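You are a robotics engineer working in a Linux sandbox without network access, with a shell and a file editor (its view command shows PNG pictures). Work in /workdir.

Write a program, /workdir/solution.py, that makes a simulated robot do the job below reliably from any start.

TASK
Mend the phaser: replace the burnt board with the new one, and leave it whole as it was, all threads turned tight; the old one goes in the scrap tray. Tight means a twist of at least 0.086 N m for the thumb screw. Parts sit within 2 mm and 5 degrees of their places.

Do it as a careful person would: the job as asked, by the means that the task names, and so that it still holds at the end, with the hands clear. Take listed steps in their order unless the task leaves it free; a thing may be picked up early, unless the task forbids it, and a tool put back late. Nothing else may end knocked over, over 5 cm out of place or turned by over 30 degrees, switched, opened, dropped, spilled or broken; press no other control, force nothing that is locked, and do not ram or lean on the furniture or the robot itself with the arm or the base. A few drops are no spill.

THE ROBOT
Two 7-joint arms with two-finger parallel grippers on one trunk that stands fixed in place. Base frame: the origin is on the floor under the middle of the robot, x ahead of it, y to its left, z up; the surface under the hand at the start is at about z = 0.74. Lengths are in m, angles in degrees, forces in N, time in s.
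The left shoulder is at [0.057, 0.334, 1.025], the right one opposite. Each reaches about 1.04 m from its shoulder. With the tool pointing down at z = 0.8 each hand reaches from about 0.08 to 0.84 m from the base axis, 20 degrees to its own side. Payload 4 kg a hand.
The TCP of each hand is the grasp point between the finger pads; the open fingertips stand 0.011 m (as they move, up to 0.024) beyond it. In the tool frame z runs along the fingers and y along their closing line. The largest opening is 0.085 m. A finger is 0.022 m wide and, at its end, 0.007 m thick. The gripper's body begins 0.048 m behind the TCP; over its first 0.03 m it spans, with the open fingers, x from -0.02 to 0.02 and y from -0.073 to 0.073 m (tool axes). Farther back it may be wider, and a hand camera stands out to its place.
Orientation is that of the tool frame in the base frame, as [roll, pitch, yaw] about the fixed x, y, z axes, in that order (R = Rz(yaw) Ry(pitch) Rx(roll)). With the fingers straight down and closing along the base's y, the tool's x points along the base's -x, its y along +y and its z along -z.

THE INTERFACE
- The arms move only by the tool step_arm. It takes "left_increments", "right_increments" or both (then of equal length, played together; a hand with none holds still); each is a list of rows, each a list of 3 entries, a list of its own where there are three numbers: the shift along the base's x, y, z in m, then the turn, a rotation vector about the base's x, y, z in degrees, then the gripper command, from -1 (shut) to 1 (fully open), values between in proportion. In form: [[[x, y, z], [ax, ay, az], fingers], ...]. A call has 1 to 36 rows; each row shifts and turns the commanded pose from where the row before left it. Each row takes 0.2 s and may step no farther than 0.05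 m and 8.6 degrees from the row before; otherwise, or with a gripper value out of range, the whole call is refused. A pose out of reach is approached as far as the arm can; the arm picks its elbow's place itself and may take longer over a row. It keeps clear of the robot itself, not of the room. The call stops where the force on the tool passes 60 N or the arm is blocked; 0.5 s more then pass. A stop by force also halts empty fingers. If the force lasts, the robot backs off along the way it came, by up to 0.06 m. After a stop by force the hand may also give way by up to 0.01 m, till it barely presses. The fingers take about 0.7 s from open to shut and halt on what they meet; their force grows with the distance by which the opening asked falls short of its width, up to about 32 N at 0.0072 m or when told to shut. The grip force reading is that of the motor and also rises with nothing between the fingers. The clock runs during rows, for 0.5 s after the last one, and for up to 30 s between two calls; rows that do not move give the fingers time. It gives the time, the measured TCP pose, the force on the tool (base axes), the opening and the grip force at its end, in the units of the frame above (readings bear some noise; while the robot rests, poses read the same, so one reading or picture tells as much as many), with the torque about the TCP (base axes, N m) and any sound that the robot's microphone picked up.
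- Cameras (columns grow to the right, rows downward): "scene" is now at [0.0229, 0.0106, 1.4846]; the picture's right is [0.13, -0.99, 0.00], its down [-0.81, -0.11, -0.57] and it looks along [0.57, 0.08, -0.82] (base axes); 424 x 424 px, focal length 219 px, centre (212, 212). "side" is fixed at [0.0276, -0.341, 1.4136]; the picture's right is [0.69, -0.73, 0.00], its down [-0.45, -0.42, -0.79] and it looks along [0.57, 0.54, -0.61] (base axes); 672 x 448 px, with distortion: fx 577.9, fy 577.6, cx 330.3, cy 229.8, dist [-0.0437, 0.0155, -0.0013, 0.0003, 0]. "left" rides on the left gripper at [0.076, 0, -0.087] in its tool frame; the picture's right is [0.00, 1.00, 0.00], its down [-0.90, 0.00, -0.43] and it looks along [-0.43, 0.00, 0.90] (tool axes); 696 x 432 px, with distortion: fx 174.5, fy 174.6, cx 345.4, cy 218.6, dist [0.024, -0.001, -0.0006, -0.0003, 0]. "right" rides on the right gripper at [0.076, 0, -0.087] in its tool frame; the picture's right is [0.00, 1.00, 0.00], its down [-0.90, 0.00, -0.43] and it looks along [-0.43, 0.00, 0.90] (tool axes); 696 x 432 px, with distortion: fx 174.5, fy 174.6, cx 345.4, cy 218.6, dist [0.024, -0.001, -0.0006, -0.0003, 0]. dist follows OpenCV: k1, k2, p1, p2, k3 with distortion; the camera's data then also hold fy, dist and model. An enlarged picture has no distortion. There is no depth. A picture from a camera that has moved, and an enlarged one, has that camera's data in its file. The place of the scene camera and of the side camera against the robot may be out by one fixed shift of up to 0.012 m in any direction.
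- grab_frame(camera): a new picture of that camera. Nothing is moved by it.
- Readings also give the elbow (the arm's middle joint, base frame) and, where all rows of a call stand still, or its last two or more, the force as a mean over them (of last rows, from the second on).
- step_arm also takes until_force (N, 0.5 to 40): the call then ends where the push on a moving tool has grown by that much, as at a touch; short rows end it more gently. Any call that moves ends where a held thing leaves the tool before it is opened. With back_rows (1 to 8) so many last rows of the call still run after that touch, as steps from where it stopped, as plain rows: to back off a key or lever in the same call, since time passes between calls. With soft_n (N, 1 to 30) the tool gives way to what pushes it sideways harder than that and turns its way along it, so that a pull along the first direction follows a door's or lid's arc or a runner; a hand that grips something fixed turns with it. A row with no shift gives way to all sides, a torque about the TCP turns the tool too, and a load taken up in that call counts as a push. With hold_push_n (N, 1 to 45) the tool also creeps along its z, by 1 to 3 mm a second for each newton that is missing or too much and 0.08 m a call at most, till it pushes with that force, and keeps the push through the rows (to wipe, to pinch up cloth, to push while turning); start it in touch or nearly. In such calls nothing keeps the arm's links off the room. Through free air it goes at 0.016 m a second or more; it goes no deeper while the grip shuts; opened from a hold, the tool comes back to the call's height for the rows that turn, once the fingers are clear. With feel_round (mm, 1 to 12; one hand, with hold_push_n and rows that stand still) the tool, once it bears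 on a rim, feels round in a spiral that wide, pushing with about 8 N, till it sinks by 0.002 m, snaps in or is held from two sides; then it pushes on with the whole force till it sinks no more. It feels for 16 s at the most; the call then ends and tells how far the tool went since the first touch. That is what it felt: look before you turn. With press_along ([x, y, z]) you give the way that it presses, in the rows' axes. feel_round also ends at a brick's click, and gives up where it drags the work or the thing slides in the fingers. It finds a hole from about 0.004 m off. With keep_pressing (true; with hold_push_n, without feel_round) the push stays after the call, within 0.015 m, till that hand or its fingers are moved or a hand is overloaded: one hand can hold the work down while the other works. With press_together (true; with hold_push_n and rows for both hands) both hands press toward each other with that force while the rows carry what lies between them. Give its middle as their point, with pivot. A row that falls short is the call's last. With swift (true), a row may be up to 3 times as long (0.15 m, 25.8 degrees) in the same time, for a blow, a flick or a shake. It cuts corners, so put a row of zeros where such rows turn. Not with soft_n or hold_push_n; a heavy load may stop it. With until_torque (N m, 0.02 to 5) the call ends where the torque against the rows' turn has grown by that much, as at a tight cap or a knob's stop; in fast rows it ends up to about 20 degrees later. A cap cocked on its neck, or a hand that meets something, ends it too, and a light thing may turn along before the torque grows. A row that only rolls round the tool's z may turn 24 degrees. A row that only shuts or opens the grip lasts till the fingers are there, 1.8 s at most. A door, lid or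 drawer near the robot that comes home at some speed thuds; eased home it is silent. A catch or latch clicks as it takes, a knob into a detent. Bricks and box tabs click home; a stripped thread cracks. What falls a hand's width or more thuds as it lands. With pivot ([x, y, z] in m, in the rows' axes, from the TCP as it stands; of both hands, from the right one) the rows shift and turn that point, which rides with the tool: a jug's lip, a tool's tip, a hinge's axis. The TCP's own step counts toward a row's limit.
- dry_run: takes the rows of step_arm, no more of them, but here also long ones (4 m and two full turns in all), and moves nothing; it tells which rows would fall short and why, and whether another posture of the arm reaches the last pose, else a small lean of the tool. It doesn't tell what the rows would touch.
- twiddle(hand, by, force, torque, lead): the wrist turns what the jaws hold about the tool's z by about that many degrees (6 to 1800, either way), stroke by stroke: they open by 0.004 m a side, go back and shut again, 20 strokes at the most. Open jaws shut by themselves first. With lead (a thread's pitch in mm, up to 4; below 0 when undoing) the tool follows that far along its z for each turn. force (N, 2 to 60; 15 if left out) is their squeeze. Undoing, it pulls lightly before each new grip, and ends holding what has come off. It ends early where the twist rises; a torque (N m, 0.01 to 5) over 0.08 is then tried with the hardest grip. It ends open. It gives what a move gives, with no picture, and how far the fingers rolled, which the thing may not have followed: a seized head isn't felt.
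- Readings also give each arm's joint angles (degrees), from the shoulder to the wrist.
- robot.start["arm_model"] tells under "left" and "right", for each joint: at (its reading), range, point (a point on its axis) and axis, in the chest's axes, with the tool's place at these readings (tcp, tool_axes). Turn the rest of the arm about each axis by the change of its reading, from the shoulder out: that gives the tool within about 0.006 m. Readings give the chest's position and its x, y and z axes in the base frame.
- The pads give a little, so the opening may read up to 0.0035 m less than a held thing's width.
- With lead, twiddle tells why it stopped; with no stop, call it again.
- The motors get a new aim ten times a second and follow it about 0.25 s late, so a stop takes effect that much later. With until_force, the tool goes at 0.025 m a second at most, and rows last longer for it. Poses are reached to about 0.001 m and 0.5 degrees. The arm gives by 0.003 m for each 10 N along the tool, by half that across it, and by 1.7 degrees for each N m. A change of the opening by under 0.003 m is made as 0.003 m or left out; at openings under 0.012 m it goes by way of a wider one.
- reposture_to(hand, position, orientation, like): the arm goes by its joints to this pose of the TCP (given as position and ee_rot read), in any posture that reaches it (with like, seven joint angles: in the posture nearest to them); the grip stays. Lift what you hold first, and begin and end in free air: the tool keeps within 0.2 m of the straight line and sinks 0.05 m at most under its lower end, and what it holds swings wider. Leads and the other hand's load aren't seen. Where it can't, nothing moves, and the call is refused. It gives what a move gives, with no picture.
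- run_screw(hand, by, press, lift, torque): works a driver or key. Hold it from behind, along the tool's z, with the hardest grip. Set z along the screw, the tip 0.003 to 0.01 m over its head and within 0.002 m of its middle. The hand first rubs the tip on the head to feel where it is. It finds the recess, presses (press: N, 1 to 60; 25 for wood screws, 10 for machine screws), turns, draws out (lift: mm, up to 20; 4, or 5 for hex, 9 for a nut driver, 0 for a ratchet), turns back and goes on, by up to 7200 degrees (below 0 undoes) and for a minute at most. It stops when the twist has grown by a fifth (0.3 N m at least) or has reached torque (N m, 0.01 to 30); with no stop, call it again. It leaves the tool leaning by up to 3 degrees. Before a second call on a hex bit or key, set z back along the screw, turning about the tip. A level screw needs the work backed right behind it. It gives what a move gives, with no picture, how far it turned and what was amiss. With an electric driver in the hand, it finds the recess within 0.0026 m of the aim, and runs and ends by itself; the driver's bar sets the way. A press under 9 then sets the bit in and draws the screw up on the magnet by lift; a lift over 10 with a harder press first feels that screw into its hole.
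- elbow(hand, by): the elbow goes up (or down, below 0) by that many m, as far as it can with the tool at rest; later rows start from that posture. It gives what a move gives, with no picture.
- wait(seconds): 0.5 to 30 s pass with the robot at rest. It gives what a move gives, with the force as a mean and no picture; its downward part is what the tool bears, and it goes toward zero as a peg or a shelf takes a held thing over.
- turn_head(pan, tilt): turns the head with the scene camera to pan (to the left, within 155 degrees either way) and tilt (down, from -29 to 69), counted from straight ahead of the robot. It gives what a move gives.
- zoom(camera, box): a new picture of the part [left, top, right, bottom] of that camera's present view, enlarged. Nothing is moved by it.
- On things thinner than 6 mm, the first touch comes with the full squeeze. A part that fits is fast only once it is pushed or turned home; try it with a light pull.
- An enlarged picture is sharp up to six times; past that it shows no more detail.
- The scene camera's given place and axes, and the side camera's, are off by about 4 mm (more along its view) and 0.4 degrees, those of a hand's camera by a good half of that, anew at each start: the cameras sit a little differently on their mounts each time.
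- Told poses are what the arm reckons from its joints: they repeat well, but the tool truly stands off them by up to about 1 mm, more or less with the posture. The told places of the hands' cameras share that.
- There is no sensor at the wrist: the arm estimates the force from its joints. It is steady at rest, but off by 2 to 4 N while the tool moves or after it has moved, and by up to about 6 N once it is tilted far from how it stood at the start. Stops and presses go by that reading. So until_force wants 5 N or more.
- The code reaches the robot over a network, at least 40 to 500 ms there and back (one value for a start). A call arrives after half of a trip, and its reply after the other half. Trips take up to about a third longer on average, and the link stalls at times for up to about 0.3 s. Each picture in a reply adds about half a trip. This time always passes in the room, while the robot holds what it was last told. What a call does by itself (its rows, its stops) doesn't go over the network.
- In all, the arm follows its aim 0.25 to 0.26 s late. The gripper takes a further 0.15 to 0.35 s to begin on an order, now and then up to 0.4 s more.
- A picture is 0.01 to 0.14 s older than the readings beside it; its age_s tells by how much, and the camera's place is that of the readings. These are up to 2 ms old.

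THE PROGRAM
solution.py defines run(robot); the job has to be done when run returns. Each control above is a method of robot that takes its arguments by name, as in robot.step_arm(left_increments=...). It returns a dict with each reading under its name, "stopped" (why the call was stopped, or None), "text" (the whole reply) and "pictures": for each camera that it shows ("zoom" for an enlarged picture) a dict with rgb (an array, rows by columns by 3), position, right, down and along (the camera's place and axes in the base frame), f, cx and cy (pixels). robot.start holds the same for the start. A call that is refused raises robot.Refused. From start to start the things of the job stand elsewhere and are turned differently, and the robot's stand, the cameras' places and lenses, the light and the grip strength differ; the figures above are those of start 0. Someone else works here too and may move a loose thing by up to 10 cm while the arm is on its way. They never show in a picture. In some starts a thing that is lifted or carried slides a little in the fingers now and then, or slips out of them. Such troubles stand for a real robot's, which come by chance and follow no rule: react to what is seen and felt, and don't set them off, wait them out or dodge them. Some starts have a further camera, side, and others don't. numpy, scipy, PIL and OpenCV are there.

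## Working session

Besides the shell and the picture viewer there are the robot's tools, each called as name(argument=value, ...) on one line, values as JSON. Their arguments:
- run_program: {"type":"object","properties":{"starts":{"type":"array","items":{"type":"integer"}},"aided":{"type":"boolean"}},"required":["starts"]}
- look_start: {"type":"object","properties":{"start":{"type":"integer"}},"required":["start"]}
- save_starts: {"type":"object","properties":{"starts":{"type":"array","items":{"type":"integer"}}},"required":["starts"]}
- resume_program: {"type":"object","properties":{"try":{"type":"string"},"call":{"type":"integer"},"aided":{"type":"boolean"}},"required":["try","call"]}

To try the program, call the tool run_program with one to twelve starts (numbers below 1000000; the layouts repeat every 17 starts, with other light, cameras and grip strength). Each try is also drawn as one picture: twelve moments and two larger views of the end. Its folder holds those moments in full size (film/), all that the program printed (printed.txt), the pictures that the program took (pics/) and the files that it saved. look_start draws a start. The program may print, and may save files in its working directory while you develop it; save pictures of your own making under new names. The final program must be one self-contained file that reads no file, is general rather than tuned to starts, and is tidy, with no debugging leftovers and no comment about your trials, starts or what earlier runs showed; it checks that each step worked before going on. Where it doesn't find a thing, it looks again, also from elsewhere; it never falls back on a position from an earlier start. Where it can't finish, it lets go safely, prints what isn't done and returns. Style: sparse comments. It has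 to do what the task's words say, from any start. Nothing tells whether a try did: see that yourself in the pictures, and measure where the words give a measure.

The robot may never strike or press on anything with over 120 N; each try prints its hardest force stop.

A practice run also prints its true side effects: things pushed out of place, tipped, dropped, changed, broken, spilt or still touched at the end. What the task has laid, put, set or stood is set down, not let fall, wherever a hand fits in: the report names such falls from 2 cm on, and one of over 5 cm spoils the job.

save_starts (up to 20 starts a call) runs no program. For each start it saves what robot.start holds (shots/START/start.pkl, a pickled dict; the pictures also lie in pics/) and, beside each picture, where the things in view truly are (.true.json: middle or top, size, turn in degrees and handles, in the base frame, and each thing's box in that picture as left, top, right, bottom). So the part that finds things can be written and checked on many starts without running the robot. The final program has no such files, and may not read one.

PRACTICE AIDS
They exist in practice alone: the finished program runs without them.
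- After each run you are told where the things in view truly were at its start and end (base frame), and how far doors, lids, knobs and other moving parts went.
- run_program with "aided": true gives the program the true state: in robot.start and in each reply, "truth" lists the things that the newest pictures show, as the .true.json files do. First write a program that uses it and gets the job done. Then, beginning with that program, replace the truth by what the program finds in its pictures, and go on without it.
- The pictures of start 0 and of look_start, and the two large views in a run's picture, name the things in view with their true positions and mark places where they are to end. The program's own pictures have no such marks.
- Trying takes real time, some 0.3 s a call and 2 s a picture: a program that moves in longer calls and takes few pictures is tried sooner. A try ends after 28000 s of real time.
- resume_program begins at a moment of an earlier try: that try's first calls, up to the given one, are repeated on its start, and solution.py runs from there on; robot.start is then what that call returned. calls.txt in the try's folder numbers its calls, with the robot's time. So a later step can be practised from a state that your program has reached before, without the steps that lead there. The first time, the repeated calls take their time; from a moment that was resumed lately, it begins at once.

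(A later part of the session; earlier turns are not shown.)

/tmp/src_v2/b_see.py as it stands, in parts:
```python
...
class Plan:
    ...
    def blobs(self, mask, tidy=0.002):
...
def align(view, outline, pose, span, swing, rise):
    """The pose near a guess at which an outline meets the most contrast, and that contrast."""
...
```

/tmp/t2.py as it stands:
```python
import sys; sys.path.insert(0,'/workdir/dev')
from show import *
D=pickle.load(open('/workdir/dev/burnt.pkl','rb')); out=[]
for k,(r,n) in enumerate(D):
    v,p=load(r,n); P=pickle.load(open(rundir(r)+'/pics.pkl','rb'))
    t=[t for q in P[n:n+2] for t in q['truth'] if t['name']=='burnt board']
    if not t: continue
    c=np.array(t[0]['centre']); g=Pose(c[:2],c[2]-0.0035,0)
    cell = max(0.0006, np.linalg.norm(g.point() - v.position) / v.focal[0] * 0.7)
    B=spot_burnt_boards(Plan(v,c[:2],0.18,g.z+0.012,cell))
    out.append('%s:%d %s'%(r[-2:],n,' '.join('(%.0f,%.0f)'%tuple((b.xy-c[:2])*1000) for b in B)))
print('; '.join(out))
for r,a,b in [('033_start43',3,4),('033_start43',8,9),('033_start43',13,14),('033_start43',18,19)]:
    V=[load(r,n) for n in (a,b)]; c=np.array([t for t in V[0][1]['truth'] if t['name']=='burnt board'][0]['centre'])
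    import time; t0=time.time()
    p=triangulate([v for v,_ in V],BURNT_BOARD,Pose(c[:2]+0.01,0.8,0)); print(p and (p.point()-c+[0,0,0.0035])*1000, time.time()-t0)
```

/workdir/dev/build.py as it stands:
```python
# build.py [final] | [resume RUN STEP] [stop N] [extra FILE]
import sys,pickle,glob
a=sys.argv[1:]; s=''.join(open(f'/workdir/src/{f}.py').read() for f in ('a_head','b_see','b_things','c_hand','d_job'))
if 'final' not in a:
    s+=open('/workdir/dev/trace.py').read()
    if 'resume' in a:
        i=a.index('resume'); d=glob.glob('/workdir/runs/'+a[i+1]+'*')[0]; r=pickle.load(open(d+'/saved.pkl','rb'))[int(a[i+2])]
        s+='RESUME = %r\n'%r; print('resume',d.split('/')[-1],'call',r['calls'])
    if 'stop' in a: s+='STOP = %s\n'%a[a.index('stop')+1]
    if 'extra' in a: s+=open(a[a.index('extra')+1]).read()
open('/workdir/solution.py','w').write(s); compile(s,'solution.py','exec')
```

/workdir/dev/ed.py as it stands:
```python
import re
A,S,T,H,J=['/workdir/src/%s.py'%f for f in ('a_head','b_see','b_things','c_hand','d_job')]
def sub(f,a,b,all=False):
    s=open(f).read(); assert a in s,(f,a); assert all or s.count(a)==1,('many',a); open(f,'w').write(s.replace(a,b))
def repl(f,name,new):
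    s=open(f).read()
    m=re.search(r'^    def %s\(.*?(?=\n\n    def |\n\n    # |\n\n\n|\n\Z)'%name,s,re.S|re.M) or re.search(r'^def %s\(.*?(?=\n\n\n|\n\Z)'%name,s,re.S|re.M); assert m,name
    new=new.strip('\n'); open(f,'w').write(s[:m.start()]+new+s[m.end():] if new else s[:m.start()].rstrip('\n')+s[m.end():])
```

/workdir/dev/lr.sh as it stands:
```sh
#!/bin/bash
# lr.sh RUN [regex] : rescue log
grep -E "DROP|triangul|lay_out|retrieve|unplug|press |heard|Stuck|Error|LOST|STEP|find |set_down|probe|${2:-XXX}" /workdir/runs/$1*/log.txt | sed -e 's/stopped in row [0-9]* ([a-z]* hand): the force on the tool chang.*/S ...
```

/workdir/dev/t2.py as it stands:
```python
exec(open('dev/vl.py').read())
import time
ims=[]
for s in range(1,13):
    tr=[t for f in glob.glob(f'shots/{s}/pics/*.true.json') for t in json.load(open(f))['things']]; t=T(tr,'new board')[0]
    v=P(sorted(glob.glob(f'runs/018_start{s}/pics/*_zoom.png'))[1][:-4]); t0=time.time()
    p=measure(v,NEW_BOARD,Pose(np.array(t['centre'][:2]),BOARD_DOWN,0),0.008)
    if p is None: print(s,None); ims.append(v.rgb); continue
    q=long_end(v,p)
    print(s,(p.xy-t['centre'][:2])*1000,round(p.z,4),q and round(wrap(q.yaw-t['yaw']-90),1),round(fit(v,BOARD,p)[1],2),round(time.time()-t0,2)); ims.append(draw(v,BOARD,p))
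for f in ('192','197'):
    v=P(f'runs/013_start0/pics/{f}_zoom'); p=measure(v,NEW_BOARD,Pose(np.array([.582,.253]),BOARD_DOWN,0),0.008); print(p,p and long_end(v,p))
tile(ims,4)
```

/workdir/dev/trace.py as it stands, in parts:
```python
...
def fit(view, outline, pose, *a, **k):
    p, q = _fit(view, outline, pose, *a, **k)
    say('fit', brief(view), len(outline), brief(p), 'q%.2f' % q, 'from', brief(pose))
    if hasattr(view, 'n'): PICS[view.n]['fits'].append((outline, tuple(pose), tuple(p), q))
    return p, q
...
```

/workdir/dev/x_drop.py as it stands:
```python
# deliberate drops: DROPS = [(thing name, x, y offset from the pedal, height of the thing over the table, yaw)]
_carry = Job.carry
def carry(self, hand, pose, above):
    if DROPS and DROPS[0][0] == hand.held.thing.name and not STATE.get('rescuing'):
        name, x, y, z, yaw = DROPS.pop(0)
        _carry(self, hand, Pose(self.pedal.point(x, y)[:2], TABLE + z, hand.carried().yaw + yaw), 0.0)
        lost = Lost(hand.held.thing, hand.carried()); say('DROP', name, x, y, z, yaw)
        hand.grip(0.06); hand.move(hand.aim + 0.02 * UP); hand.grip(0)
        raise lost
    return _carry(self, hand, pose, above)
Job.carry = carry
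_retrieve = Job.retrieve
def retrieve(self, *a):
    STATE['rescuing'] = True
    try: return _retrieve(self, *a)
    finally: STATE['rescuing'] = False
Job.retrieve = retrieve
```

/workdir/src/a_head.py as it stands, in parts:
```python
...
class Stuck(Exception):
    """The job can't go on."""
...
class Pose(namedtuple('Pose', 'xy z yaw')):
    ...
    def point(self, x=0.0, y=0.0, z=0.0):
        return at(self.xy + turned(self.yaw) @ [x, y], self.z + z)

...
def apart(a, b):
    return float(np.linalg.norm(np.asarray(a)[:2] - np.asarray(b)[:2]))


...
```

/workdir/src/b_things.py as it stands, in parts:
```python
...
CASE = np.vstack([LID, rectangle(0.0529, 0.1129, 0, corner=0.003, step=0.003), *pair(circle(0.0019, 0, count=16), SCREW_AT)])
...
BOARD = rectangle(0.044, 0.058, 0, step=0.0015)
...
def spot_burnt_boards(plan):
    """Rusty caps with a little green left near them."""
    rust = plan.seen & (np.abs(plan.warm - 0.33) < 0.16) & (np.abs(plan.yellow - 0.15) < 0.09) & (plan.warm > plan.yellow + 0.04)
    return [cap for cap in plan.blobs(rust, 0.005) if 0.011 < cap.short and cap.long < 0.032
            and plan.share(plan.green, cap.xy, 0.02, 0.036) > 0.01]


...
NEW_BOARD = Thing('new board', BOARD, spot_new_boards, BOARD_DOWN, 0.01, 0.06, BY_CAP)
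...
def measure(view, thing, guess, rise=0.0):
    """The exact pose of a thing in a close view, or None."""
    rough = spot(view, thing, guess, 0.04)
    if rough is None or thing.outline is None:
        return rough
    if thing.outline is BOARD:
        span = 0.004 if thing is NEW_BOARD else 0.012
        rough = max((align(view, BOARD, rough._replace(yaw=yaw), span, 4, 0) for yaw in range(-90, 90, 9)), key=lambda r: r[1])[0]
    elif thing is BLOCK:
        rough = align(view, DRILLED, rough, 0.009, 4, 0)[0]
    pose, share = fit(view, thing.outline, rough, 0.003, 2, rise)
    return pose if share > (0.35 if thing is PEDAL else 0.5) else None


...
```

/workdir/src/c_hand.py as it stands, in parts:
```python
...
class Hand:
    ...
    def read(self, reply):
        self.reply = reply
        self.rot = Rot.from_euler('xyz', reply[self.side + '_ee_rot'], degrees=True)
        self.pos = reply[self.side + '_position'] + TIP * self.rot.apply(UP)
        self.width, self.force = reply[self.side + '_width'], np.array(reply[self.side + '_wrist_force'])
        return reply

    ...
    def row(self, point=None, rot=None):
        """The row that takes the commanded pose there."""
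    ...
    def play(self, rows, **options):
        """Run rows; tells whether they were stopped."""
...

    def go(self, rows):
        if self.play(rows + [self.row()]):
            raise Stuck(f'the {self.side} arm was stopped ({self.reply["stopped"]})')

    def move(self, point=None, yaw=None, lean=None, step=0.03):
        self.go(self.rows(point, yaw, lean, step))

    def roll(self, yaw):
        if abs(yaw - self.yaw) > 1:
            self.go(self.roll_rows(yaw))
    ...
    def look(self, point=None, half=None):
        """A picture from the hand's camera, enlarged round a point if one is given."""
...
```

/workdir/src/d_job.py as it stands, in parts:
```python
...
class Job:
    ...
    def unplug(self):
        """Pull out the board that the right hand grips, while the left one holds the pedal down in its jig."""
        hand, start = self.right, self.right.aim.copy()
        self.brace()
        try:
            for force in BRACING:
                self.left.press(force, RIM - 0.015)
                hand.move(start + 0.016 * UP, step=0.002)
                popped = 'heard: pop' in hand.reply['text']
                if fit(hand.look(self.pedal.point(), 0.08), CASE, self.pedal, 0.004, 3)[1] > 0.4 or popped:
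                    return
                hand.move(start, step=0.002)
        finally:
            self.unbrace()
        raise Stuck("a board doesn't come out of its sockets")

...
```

View /workdir/m.png

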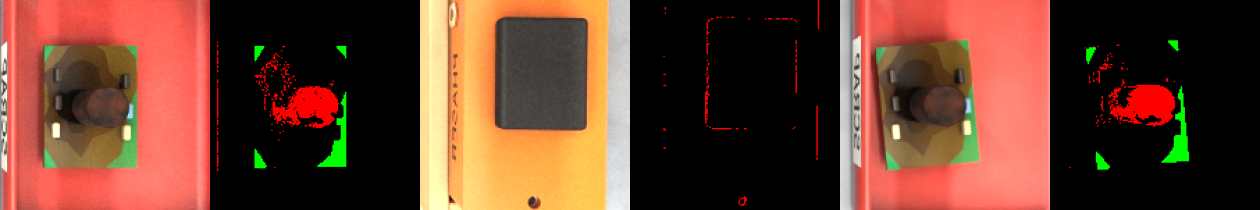

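```bash
cd /workdir && cat > /tmp/e4.py <<'EOF'
exec(open('/workdir/dev/ed.py').read())
sub(T,"""    return [cap for cap in plan.blobs(rust, 0.005) if""","""    rust = cv2.medianBlur(rust.astype(np.uint8), int(0.003 / plan.cell) | 1)
    return [cap for cap in plan.blobs(rust, 0.005) if""")
sub(T,"""        span = 0.004 if thing is NEW_BOARD else 0.012
        rough = max((align(view, BOARD, rough._replace(yaw=yaw), span, 4, 0) for yaw in range(-90, 90, 9)), key=lambda r: r[1])[0]""",
"""        rough = max((align(view, BOARD, rough._replace(yaw=yaw), 0.004, 4, 0) for yaw in range(-90, 90, 9)), key=lambda r: r[1])[0]""")
sub(J,"""                if fit(hand.look(self.pedal.point(), 0.08), CASE, self.pedal, 0.004, 3)[1] > 0.4 or popped:
""","""                case, share = fit(hand.look(self.pedal.point(), 0.08), CASE, self.pedal, 0.004, 3)
                if popped or (share > 0.45 and apart(case.xy, self.pedal.xy) < 0.003):
""")
EOF
python /tmp/e4.py; sed -i '/^for r,a,b/,$d' /tmp/t2.py; python /tmp/t2.py
cat > /tmp/x.py <<'EOF'
DROPS = [('burnt board', 0.005, 0.0, 0.1, 30), ('burnt board', 0.0, -0.1, 0.1, 0), ('new board', 0.0, 0.0, 0.1, 5), ('new board', -0.03, 0.03, 0.1, 20), ('new board', 0, 0.075, 0.1, 0),
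         ('back plate', 0.01, 0.01, 0.1, 8), ('back plate', -0.045, 0.0, 0.1, 0), ('back plate', -0.07, 0.03, 0.1, 0), ('back plate', 0.0, 0.09, 0.1, 0)]
EOF
cat dev/x_drop.py >> /tmp/x.py; python dev/build.py resume 025_start43 4 stop 7 extra /tmp/x.py
```

```text
18:18 (-4,-2); 35:19 (-4,-1); 37:18 (-4,-1); 38:20 (-2,-1); 39:18 (-4,-1); 41:18 (-5,-2); 42:22 (-1,-1); 44:18 (-2,-1); 47:22 (-4,-2); 48:18 (-5,-2); 49:18 (-4,-1); 43:3 (3,-1); 43:4 (0,-0); 43:5 (-3,-1); 43:8 (3,-1); 43:9 (-1,-0); 43:13 (5,-0); 43:14 (1,0); 43:18 (2,-2); 43:19 (0,-1)
resume 025_start43 call 113
```

resume_program(try="025_start43", call=113, aided=true)

```text
start 43: the program ran to its end; ended at 445 s after 33 calls; force stops 0; side effects: none; picture: runs/034_start43/film.png
truly, at the start (base frame, m): back plate middle [0.7, -0.11, 0.813], turned -90.0 degrees; new board middle [0.602, 0.044, 0.752], turned 147.0 degrees; thumb screw middle [0.7, -0.057, 0.813], turned -90.0 degrees; thumb screw middle [0.7, -0.162, 0.813], turned -90.0 degrees; scrap top [0.762, -0.293, 0.744], turned -90.0 degrees; screw block middle [0.655, -0.28, 0.749], turned -90.0 degrees; phaser pedal middle [0.7, -0.11, 0.783], turned -90.0 degrees; pole piece middle [0.682, -0.396, 0.759], turned -90.0 degrees; bone top nut middle [0.665, 0.301, 0.753], turned 0.0 degrees; pole piece middle [0.682, -0.428, 0.759], turned -90.0 degrees; pole piece middle [0.718, -0.396, 0.759], turned -90.0 degrees; pole piece middle [0.682, -0.46, 0.759], turned -90.0 degrees; bush nut middle [0.645, 0.349, 0.752], turned -39.0 degrees; pole piece middle [0.718, -0.428, 0.759], turned -90.0 degrees; pole block middle [0.7, -0.444, 0.748], turned -90.0 degrees; bush washer middle [0.683, 0.349, 0.757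], turned -90.0 degrees
truly, at the end (base frame, m): back plate middle [0.546, -0.112, 0.748], turned -90.0 degrees; new board middle [0.602, 0.044, 0.752], turned 147.0 degrees; thumb screw middle [0.653, -0.258, 0.759], turned 94.0 degrees; thumb screw middle [0.653, -0.302, 0.759], turned 69.0 degrees; burnt board middle [0.694, -0.095, 0.798], turned -90.0 degrees; scrap top [0.762, -0.293, 0.744], turned -90.0 degrees; ukulele neck middle [0.56, 0.498, 0.767], turned -90.0 degrees; neck stand middle [0.56, 0.482, 0.748], turned -90.0 degrees; bush nut middle [0.645, 0.349, 0.752], turned -39.0 degrees; bush nut middle [0.645, 0.391, 0.752], turned -56.0 degrees; bush nut middle [0.645, 0.433, 0.752], turned -73.0 degrees; bush nut middle [0.645, 0.475, 0.752], turned -90.0 degrees; bone top nut middle [0.665, 0.301, 0.753], turned 0.0 degrees; screw block middle [0.654, -0.28, 0.749], turned -91.0 degrees; fittings board middle [0.665, 0.385, 0.748], turned -90.0 degrees; bush washer middle [0.683, 0.349, 0.757], turned -90.0 degrees
Stopped: the left arm was stopped (stopped in row 6 (left hand): the held thing left the tool; the commanded pose is now the measured one). Not done: scrapping the burnt board, fitting the new board, putting the plate on.
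ran through at 445 s
```

```bash
cd /workdir && dev/lr.sh 034 | grep -v -E 'LOST|set_down|retrieve'; for w in burnt new back; do grep -o -E 'T v[0-9]+ .*' runs/034*/log.txt | grep $w | sed -E "s/T (v[0-9]+).*($w [^;]*).*/\1 \2/" | uniq -f1 | tr '\n' ';'; echo; done
```

```text
 386 #117 === STEP 4 scrapping the burnt board
 401 #125 unplug 
 420 #135 press l 22 n 7 dpos [ 0.7 -0.5 -0.5] daim [ -3.1 1.9 -21. ] F [-0.9 0.4 23.9]
 424 #136 * r {} [701.9 -96.2 808.2] [179.9, 0.2, -179.8] F [-0.7, 0.3, -1.5] w 0.0182 heard: pop
 426 #138 <run_path>.Stuck: the left arm was stopped (stopped in row 6 (left hand): the held thing left the tool; the commanded pose is now the measured one)
v0 burnt 700 -95 792 y0 t0;v1 burnt 700 -96 808 y0 t0;
v0 new 602 44 752 y237 t0;
v0 back 546 -112 748 y0 t0;
```

```bash
cd /workdir && cat > /tmp/e5.py <<'EOF'
exec(open('/workdir/dev/ed.py').read())
repl(H,'go','''
    def go(self, rows):
        """Run rows to their end. An empty hand may be halted as it lifts off something, and then goes on."""
        goal = self.aim.copy(), self.yaw, self.lean
        if self.play(rows + [self.row()]):
            if 'left the tool' not in self.reply['stopped']:
                raise Stuck(f'the {self.side} arm was stopped ({self.reply["stopped"]})')
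            self.move(*goal, step=0.01)
''')
EOF
python /tmp/e5.py; python dev/build.py resume 025_start43 4 stop 7 extra /tmp/x.py
cat > dev/tt.sh <<'EOF'
#!/bin/bash
for w in burnt new back; do grep -o -E 'T v[0-9]+ .*' /workdir/runs/$1*/log.txt | grep $w | sed -E "s/T (v[0-9]+).*($w [^;]*).*/\1 \2/" | uniq -f1 | tr '\n' ';'; echo; done
EOF
chmod +x dev/tt.sh
```

```text
resume 025_start43 call 113
```

resume_program(try="025_start43", call=113, aided=true)

```text
start 43: the program ran to its end; ended at 500 s after 60 calls; force stops 0; side effects: none; picture: runs/035_start43/film.png
truly, at the start (base frame, m): back plate middle [0.7, -0.11, 0.813], turned -90.0 degrees; new board middle [0.602, 0.044, 0.752], turned 147.0 degrees; thumb screw middle [0.7, -0.057, 0.813], turned -90.0 degrees; thumb screw middle [0.7, -0.162, 0.813], turned -90.0 degrees; scrap top [0.762, -0.293, 0.744], turned -90.0 degrees; screw block middle [0.655, -0.28, 0.749], turned -90.0 degrees; phaser pedal middle [0.7, -0.11, 0.783], turned -90.0 degrees; pole piece middle [0.682, -0.396, 0.759], turned -90.0 degrees; bone top nut middle [0.665, 0.301, 0.753], turned 0.0 degrees; pole piece middle [0.682, -0.428, 0.759], turned -90.0 degrees; pole piece middle [0.718, -0.396, 0.759], turned -90.0 degrees; pole piece middle [0.682, -0.46, 0.759], turned -90.0 degrees; bush nut middle [0.645, 0.349, 0.752], turned -39.0 degrees; pole piece middle [0.718, -0.428, 0.759], turned -90.0 degrees; pole block middle [0.7, -0.444, 0.748], turned -90.0 degrees; bush washer middle [0.683, 0.349, 0.757], turned -90.0 degrees
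truly, at the end (base frame, m): back plate middle [0.546, -0.112, 0.748], turned -90.0 degrees; new board middle [0.602, 0.044, 0.752], turned 147.0 degrees; thumb screw middle [0.653, -0.258, 0.759], turned 94.0 degrees; thumb screw middle [0.653, -0.302, 0.759], turned 69.0 degrees; burnt board middle [0.701, -0.09, 0.795], turned 87.0 degrees; scrap top [0.762, -0.293, 0.744], turned -90.0 degrees; ukulele neck middle [0.56, 0.498, 0.767], turned -90.0 degrees; neck stand middle [0.56, 0.482, 0.748], turned -90.0 degrees; bush nut middle [0.645, 0.349, 0.752], turned -39.0 degrees; bush nut middle [0.645, 0.391, 0.752], turned -56.0 degrees; bush nut middle [0.645, 0.433, 0.752], turned -73.0 degrees; bush nut middle [0.645, 0.475, 0.752], turned -90.0 degrees; screw block middle [0.654, -0.28, 0.749], turned -91.0 degrees; bone top nut middle [0.665, 0.301, 0.753], turned 0.0 degrees; fittings board middle [0.665, 0.385, 0.748], turned -90.0 degrees; pole piece middle [0.682, -0.396, 0.759], turned -90.0 degrees
Stopped: the burnt board can't be found. Not done: scrapping the burnt board, fitting the new board, putting the plate on.
ran through at 499 s
```

```bash
cd /workdir && dev/lr.sh 035 | grep -v -E 'LOST|set_down|retrieve'; dev/tt.sh 035
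```

```text
 386 #117 === STEP 4 scrapping the burnt board
 401 #125 unplug 
 420 #135 press l 22 n 7 dpos [ 0.7 -0.5 -0.5] daim [ -3.1 1.9 -21. ] F [-0.9 0.4 23.9]
 424 #136 * r {} [701.9 -96.2 808.2] [179.9, 0.2, -179.8] F [-0.7, 0.3, -1.5] w 0.0182 heard: pop
 438 #143 DROP burnt board 0.005 0.0 0.1 30
 456 #152 triangulate ((v2 v3) burnt board <707.3 -110.8 839.7 y30.2>) -> None
 456 #152 find burnt board <707.3 -110.8 748.5 y30.2>
 497 #171 <run_path>.Stuck: the burnt board can't be found
 497 #171 <run_path>.Stuck: the burnt board can't be found
v0 burnt 700 -95 792 y0 t0;v1 burnt 700 -96 808 y0 t0;v2 burnt 701 -90 795 y177 t157;
v0 new 602 44 752 y237 t0;
v0 back 546 -112 748 y0 t0;
```

```bash
cd /workdir && cat > /tmp/x.py <<'EOF'
DROPS = [('burnt board', 0.0, -0.1, 0.06, 0), ('new board', 0.0, 0.0, 0.08, 5), ('new board', -0.01, 0.02, 0.08, 40), ('new board', 0, 0.095, 0.06, 0),
         ('back plate', 0.01, 0.01, 0.085, 8), ('back plate', -0.08, 0.03, 0.08, 0), ('back plate', 0.0, 0.12, 0.08, 0)]
EOF
cat dev/x_drop.py >> /tmp/x.py; python dev/build.py resume 025_start43 4 stop 7 extra /tmp/x.py
```

```text
resume 025_start43 call 113
```

resume_program(try="025_start43", call=113, aided=true)

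```text
start 43: the program ran to its end; ended at 1350 s after 460 calls; force stops 0; side effects: none; picture: runs/036_start43/film.png
truly, at the start (base frame, m): back plate middle [0.7, -0.11, 0.813], turned -90.0 degrees; new board middle [0.602, 0.044, 0.752], turned 147.0 degrees; thumb screw middle [0.7, -0.057, 0.813], turned -90.0 degrees; thumb screw middle [0.7, -0.162, 0.813], turned -90.0 degrees; scrap top [0.762, -0.293, 0.744], turned -90.0 degrees; screw block middle [0.655, -0.28, 0.749], turned -90.0 degrees; phaser pedal middle [0.7, -0.11, 0.783], turned -90.0 degrees; pole piece middle [0.682, -0.396, 0.759], turned -90.0 degrees; bone top nut middle [0.665, 0.301, 0.753], turned 0.0 degrees; pole piece middle [0.682, -0.428, 0.759], turned -90.0 degrees; pole piece middle [0.718, -0.396, 0.759], turned -90.0 degrees; pole piece middle [0.682, -0.46, 0.759], turned -90.0 degrees; bush nut middle [0.645, 0.349, 0.752], turned -39.0 degrees; pole piece middle [0.718, -0.428, 0.759], turned -90.0 degrees; pole block middle [0.7, -0.444, 0.748], turned -90.0 degrees; bush washer middle [0.683, 0.349, 0.757], turned -90.0 degrees
truly, at the end (base frame, m): back plate middle [0.7, -0.108, 0.813], turned -90.0 degrees; new board middle [0.7, -0.095, 0.792], turned -90.0 degrees; thumb screw middle [0.653, -0.259, 0.759], turned 94.0 degrees; thumb screw middle [0.653, -0.303, 0.759], turned 69.0 degrees; burnt board middle [0.761, -0.293, 0.756], turned -90.0 degrees; scrap top [0.763, -0.293, 0.744], turned -90.0 degrees; ukulele neck middle [0.56, 0.498, 0.767], turned -90.0 degrees; neck stand middle [0.56, 0.482, 0.748], turned -90.0 degrees; bush nut middle [0.645, 0.349, 0.752], turned -39.0 degrees; bush nut middle [0.645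, 0.391, 0.752], turned -56.0 degrees; bush nut middle [0.645, 0.433, 0.752], turned -73.0 degrees; screw block middle [0.653, -0.281, 0.749], turned -91.0 degrees; bush nut middle [0.645, 0.475, 0.752], turned -90.0 degrees; bone top nut middle [0.665, 0.301, 0.753], turned 0.0 degrees; fittings board middle [0.665, 0.385, 0.748], turned -90.0 degrees; pole piece middle [0.682, -0.396, 0.759], turned -90.0 degrees
ran through at 1350 s
```

```bash
cd /workdir && dev/lr.sh 036 | grep -v -E 'LOST|set_down|retrieve'; dev/tt.sh 036
```

```text
 386 #117 === STEP 4 scrapping the burnt board
 401 #125 unplug 
 420 #135 press l 22 n 7 dpos [ 0.7 -0.5 -0.5] daim [ -3.1 1.9 -21. ] F [-0.9 0.4 23.9]
 424 #136 * r {} [701.9 -96.2 808.2] [179.9, 0.2, -179.8] F [-0.7, 0.3, -1.5] w 0.0182 heard: pop
 440 #144 DROP burnt board 0.0 -0.1 0.06 0
 457 #153 triangulate ((v2 v3) burnt board <702.6 -210.3 799.5 y0.2>) -> <696.2 -223.5 753.0 y90.0>
 485 #171 lay_out burnt board
 506 #182 triangulate ((v17 v18) burnt board <696.2 -223.5 753.0 y90.0>) -> <697.2 -223.2 753.0 y90.0>
 549 #196 triangulate ((v19 v20) burnt board <507.1 12.4 773.1 y90.4>) -> <500.0 12.1 745.0 y90.0>
 571 #204 triangulate ((v22 v23) burnt board <498.6 12.4 748.5 y-34.2>) -> <500.1 11.8 745.0 y-90.0>
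 621 #228 === STEP 5 fitting the new board
 651 #245 DROP new board 0.0 0.0 0.08 5
 672 #256 triangulate ((v32 v33) new board <700.8 -109.9 819.8 y-118.4>) -> <700.3 -109.9 809.0 y-90.0>
 672 #256 lay_out new board
 702 #266 triangulate ((v35 v36) new board <700.3 -109.9 809.0 y-90.0>) -> <700.3 -109.7 809.0 y-90.0>
 750 #283 triangulate ((v37 v38) new board <660.1 43.0 748.5 y-90.0>) -> <659.9 43.2 745.0 y-90.0>
 818 #318 DROP new board -0.01 0.02 0.08 40
 838 #329 triangulate ((v48 v49) new board <691.2 -91.1 819.9 y-74.5>) -> <692.5 -103.2 797.0 y-90.0>
 838 #329 lay_out new board
 868 #339 triangulate ((v51 v52) new board <692.5 -103.2 797.0 y-90.0>) -> <692.4 -102.9 797.0 y-90.0>
 891 #345 unplug 
 911 #356 press l 22 n 8 dpos [ 0.7 -1.7 -6.2] daim [ 0.6 1.5 -24. ] F [ 0.5 -1.7 23.6]
 948 #373 triangulate ((v54 v55) new board <659.2 43.7 748.5 y-90.0>) -> <659.0 45.0 749.0 y-90.0>
 996 #392 DROP new board 0 0.095 0.06 0
 1018 #403 triangulate ((v60 v61) new board <700.5 -16.0 799.3 y-74.1>) -> <679.2 2.3 749.0 y-135.0>
 1096 #444 press r 19 n 5 dpos [ 0.5 -0. -4.4] daim [ -2.4 -0.1 -15. ] F [-1.1 -0.2 16.9]
 1100 #447 probe R [0.7016 -0.0967 0.8040] 30
 1112 #453 * r {} [704.4 -96.8 804.1] [179.8, 0.1, -173.7] F [1.0, 0.0, 9.4] w 0.0 heard: snap
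 1119 #459 press r 30 n 9 dpos [ 1.4 0.3 -2.5] daim [ -2.8 -1.9 -27. ] F [-1.5 -1.2 30.7]
 1122 #461 probe R [0.7016 -0.0967 0.8040]
 1130 #465 === STEP 6 putting the plate on
 1164 #486 triangulate ((v78 v79) back plate <549.0 -113.8 796.5 y-0.3>) -> <549.3 -115.5 741.0 y0.0>
 1208 #504 DROP back plate -0.08 0.03 0.08 0
 1224 #513 triangulate ((v84 v85) back plate <622.0 -81.1 819.8 y-0.3>) -> <600.1 -84.7 741.0 y3.4>
 1277 #537 triangulate ((v90 v91) back plate <599.3 -84.9 796.2 y4.0>) -> <600.2 -85.4 741.0 y1.7>
 1332 #563 probe R [0.7020 -0.1102 0.8205]
v0 burnt 700 -95 792 y0 t0;v1 burnt 700 -96 808 y0 t0;v2 burnt 698 -221 761 y-34 t28;v19 burnt 498 13 752 y-35 t0;v27 burnt 749 -288 795 y0 t0;v28 burnt 761 -293 756 y0 t0;
v0 new 602 44 752 y237 t0;v32 new 699 -109 813 y242 t0;v37 new 658 44 752 y242 t0;v42 new 638 102 752 y246 t0;v48 new 688 -102 804 y-70 t30;v53 new 688 -103 820 y-72 t30;v54 new 657 46 752 y-74 t0;v60 new 677 2 753 y261 t10;v74 new 698 -96 828 y-6 t9;v75 new 700 -95 792 y0 t0;
v0 back 546 -112 748 y0 t0;v78 back 548 -115 748 y0 t0;v84 back 599 -84 748 y4 t0;v90 back 599 -85 748 y2 t0;v96 back 701 -109 825 y0 t0;v97 back 700 -108 813 y0 t0;
```

```bash
cd /workdir && python dev/build.py
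```

```text
(no output)
```

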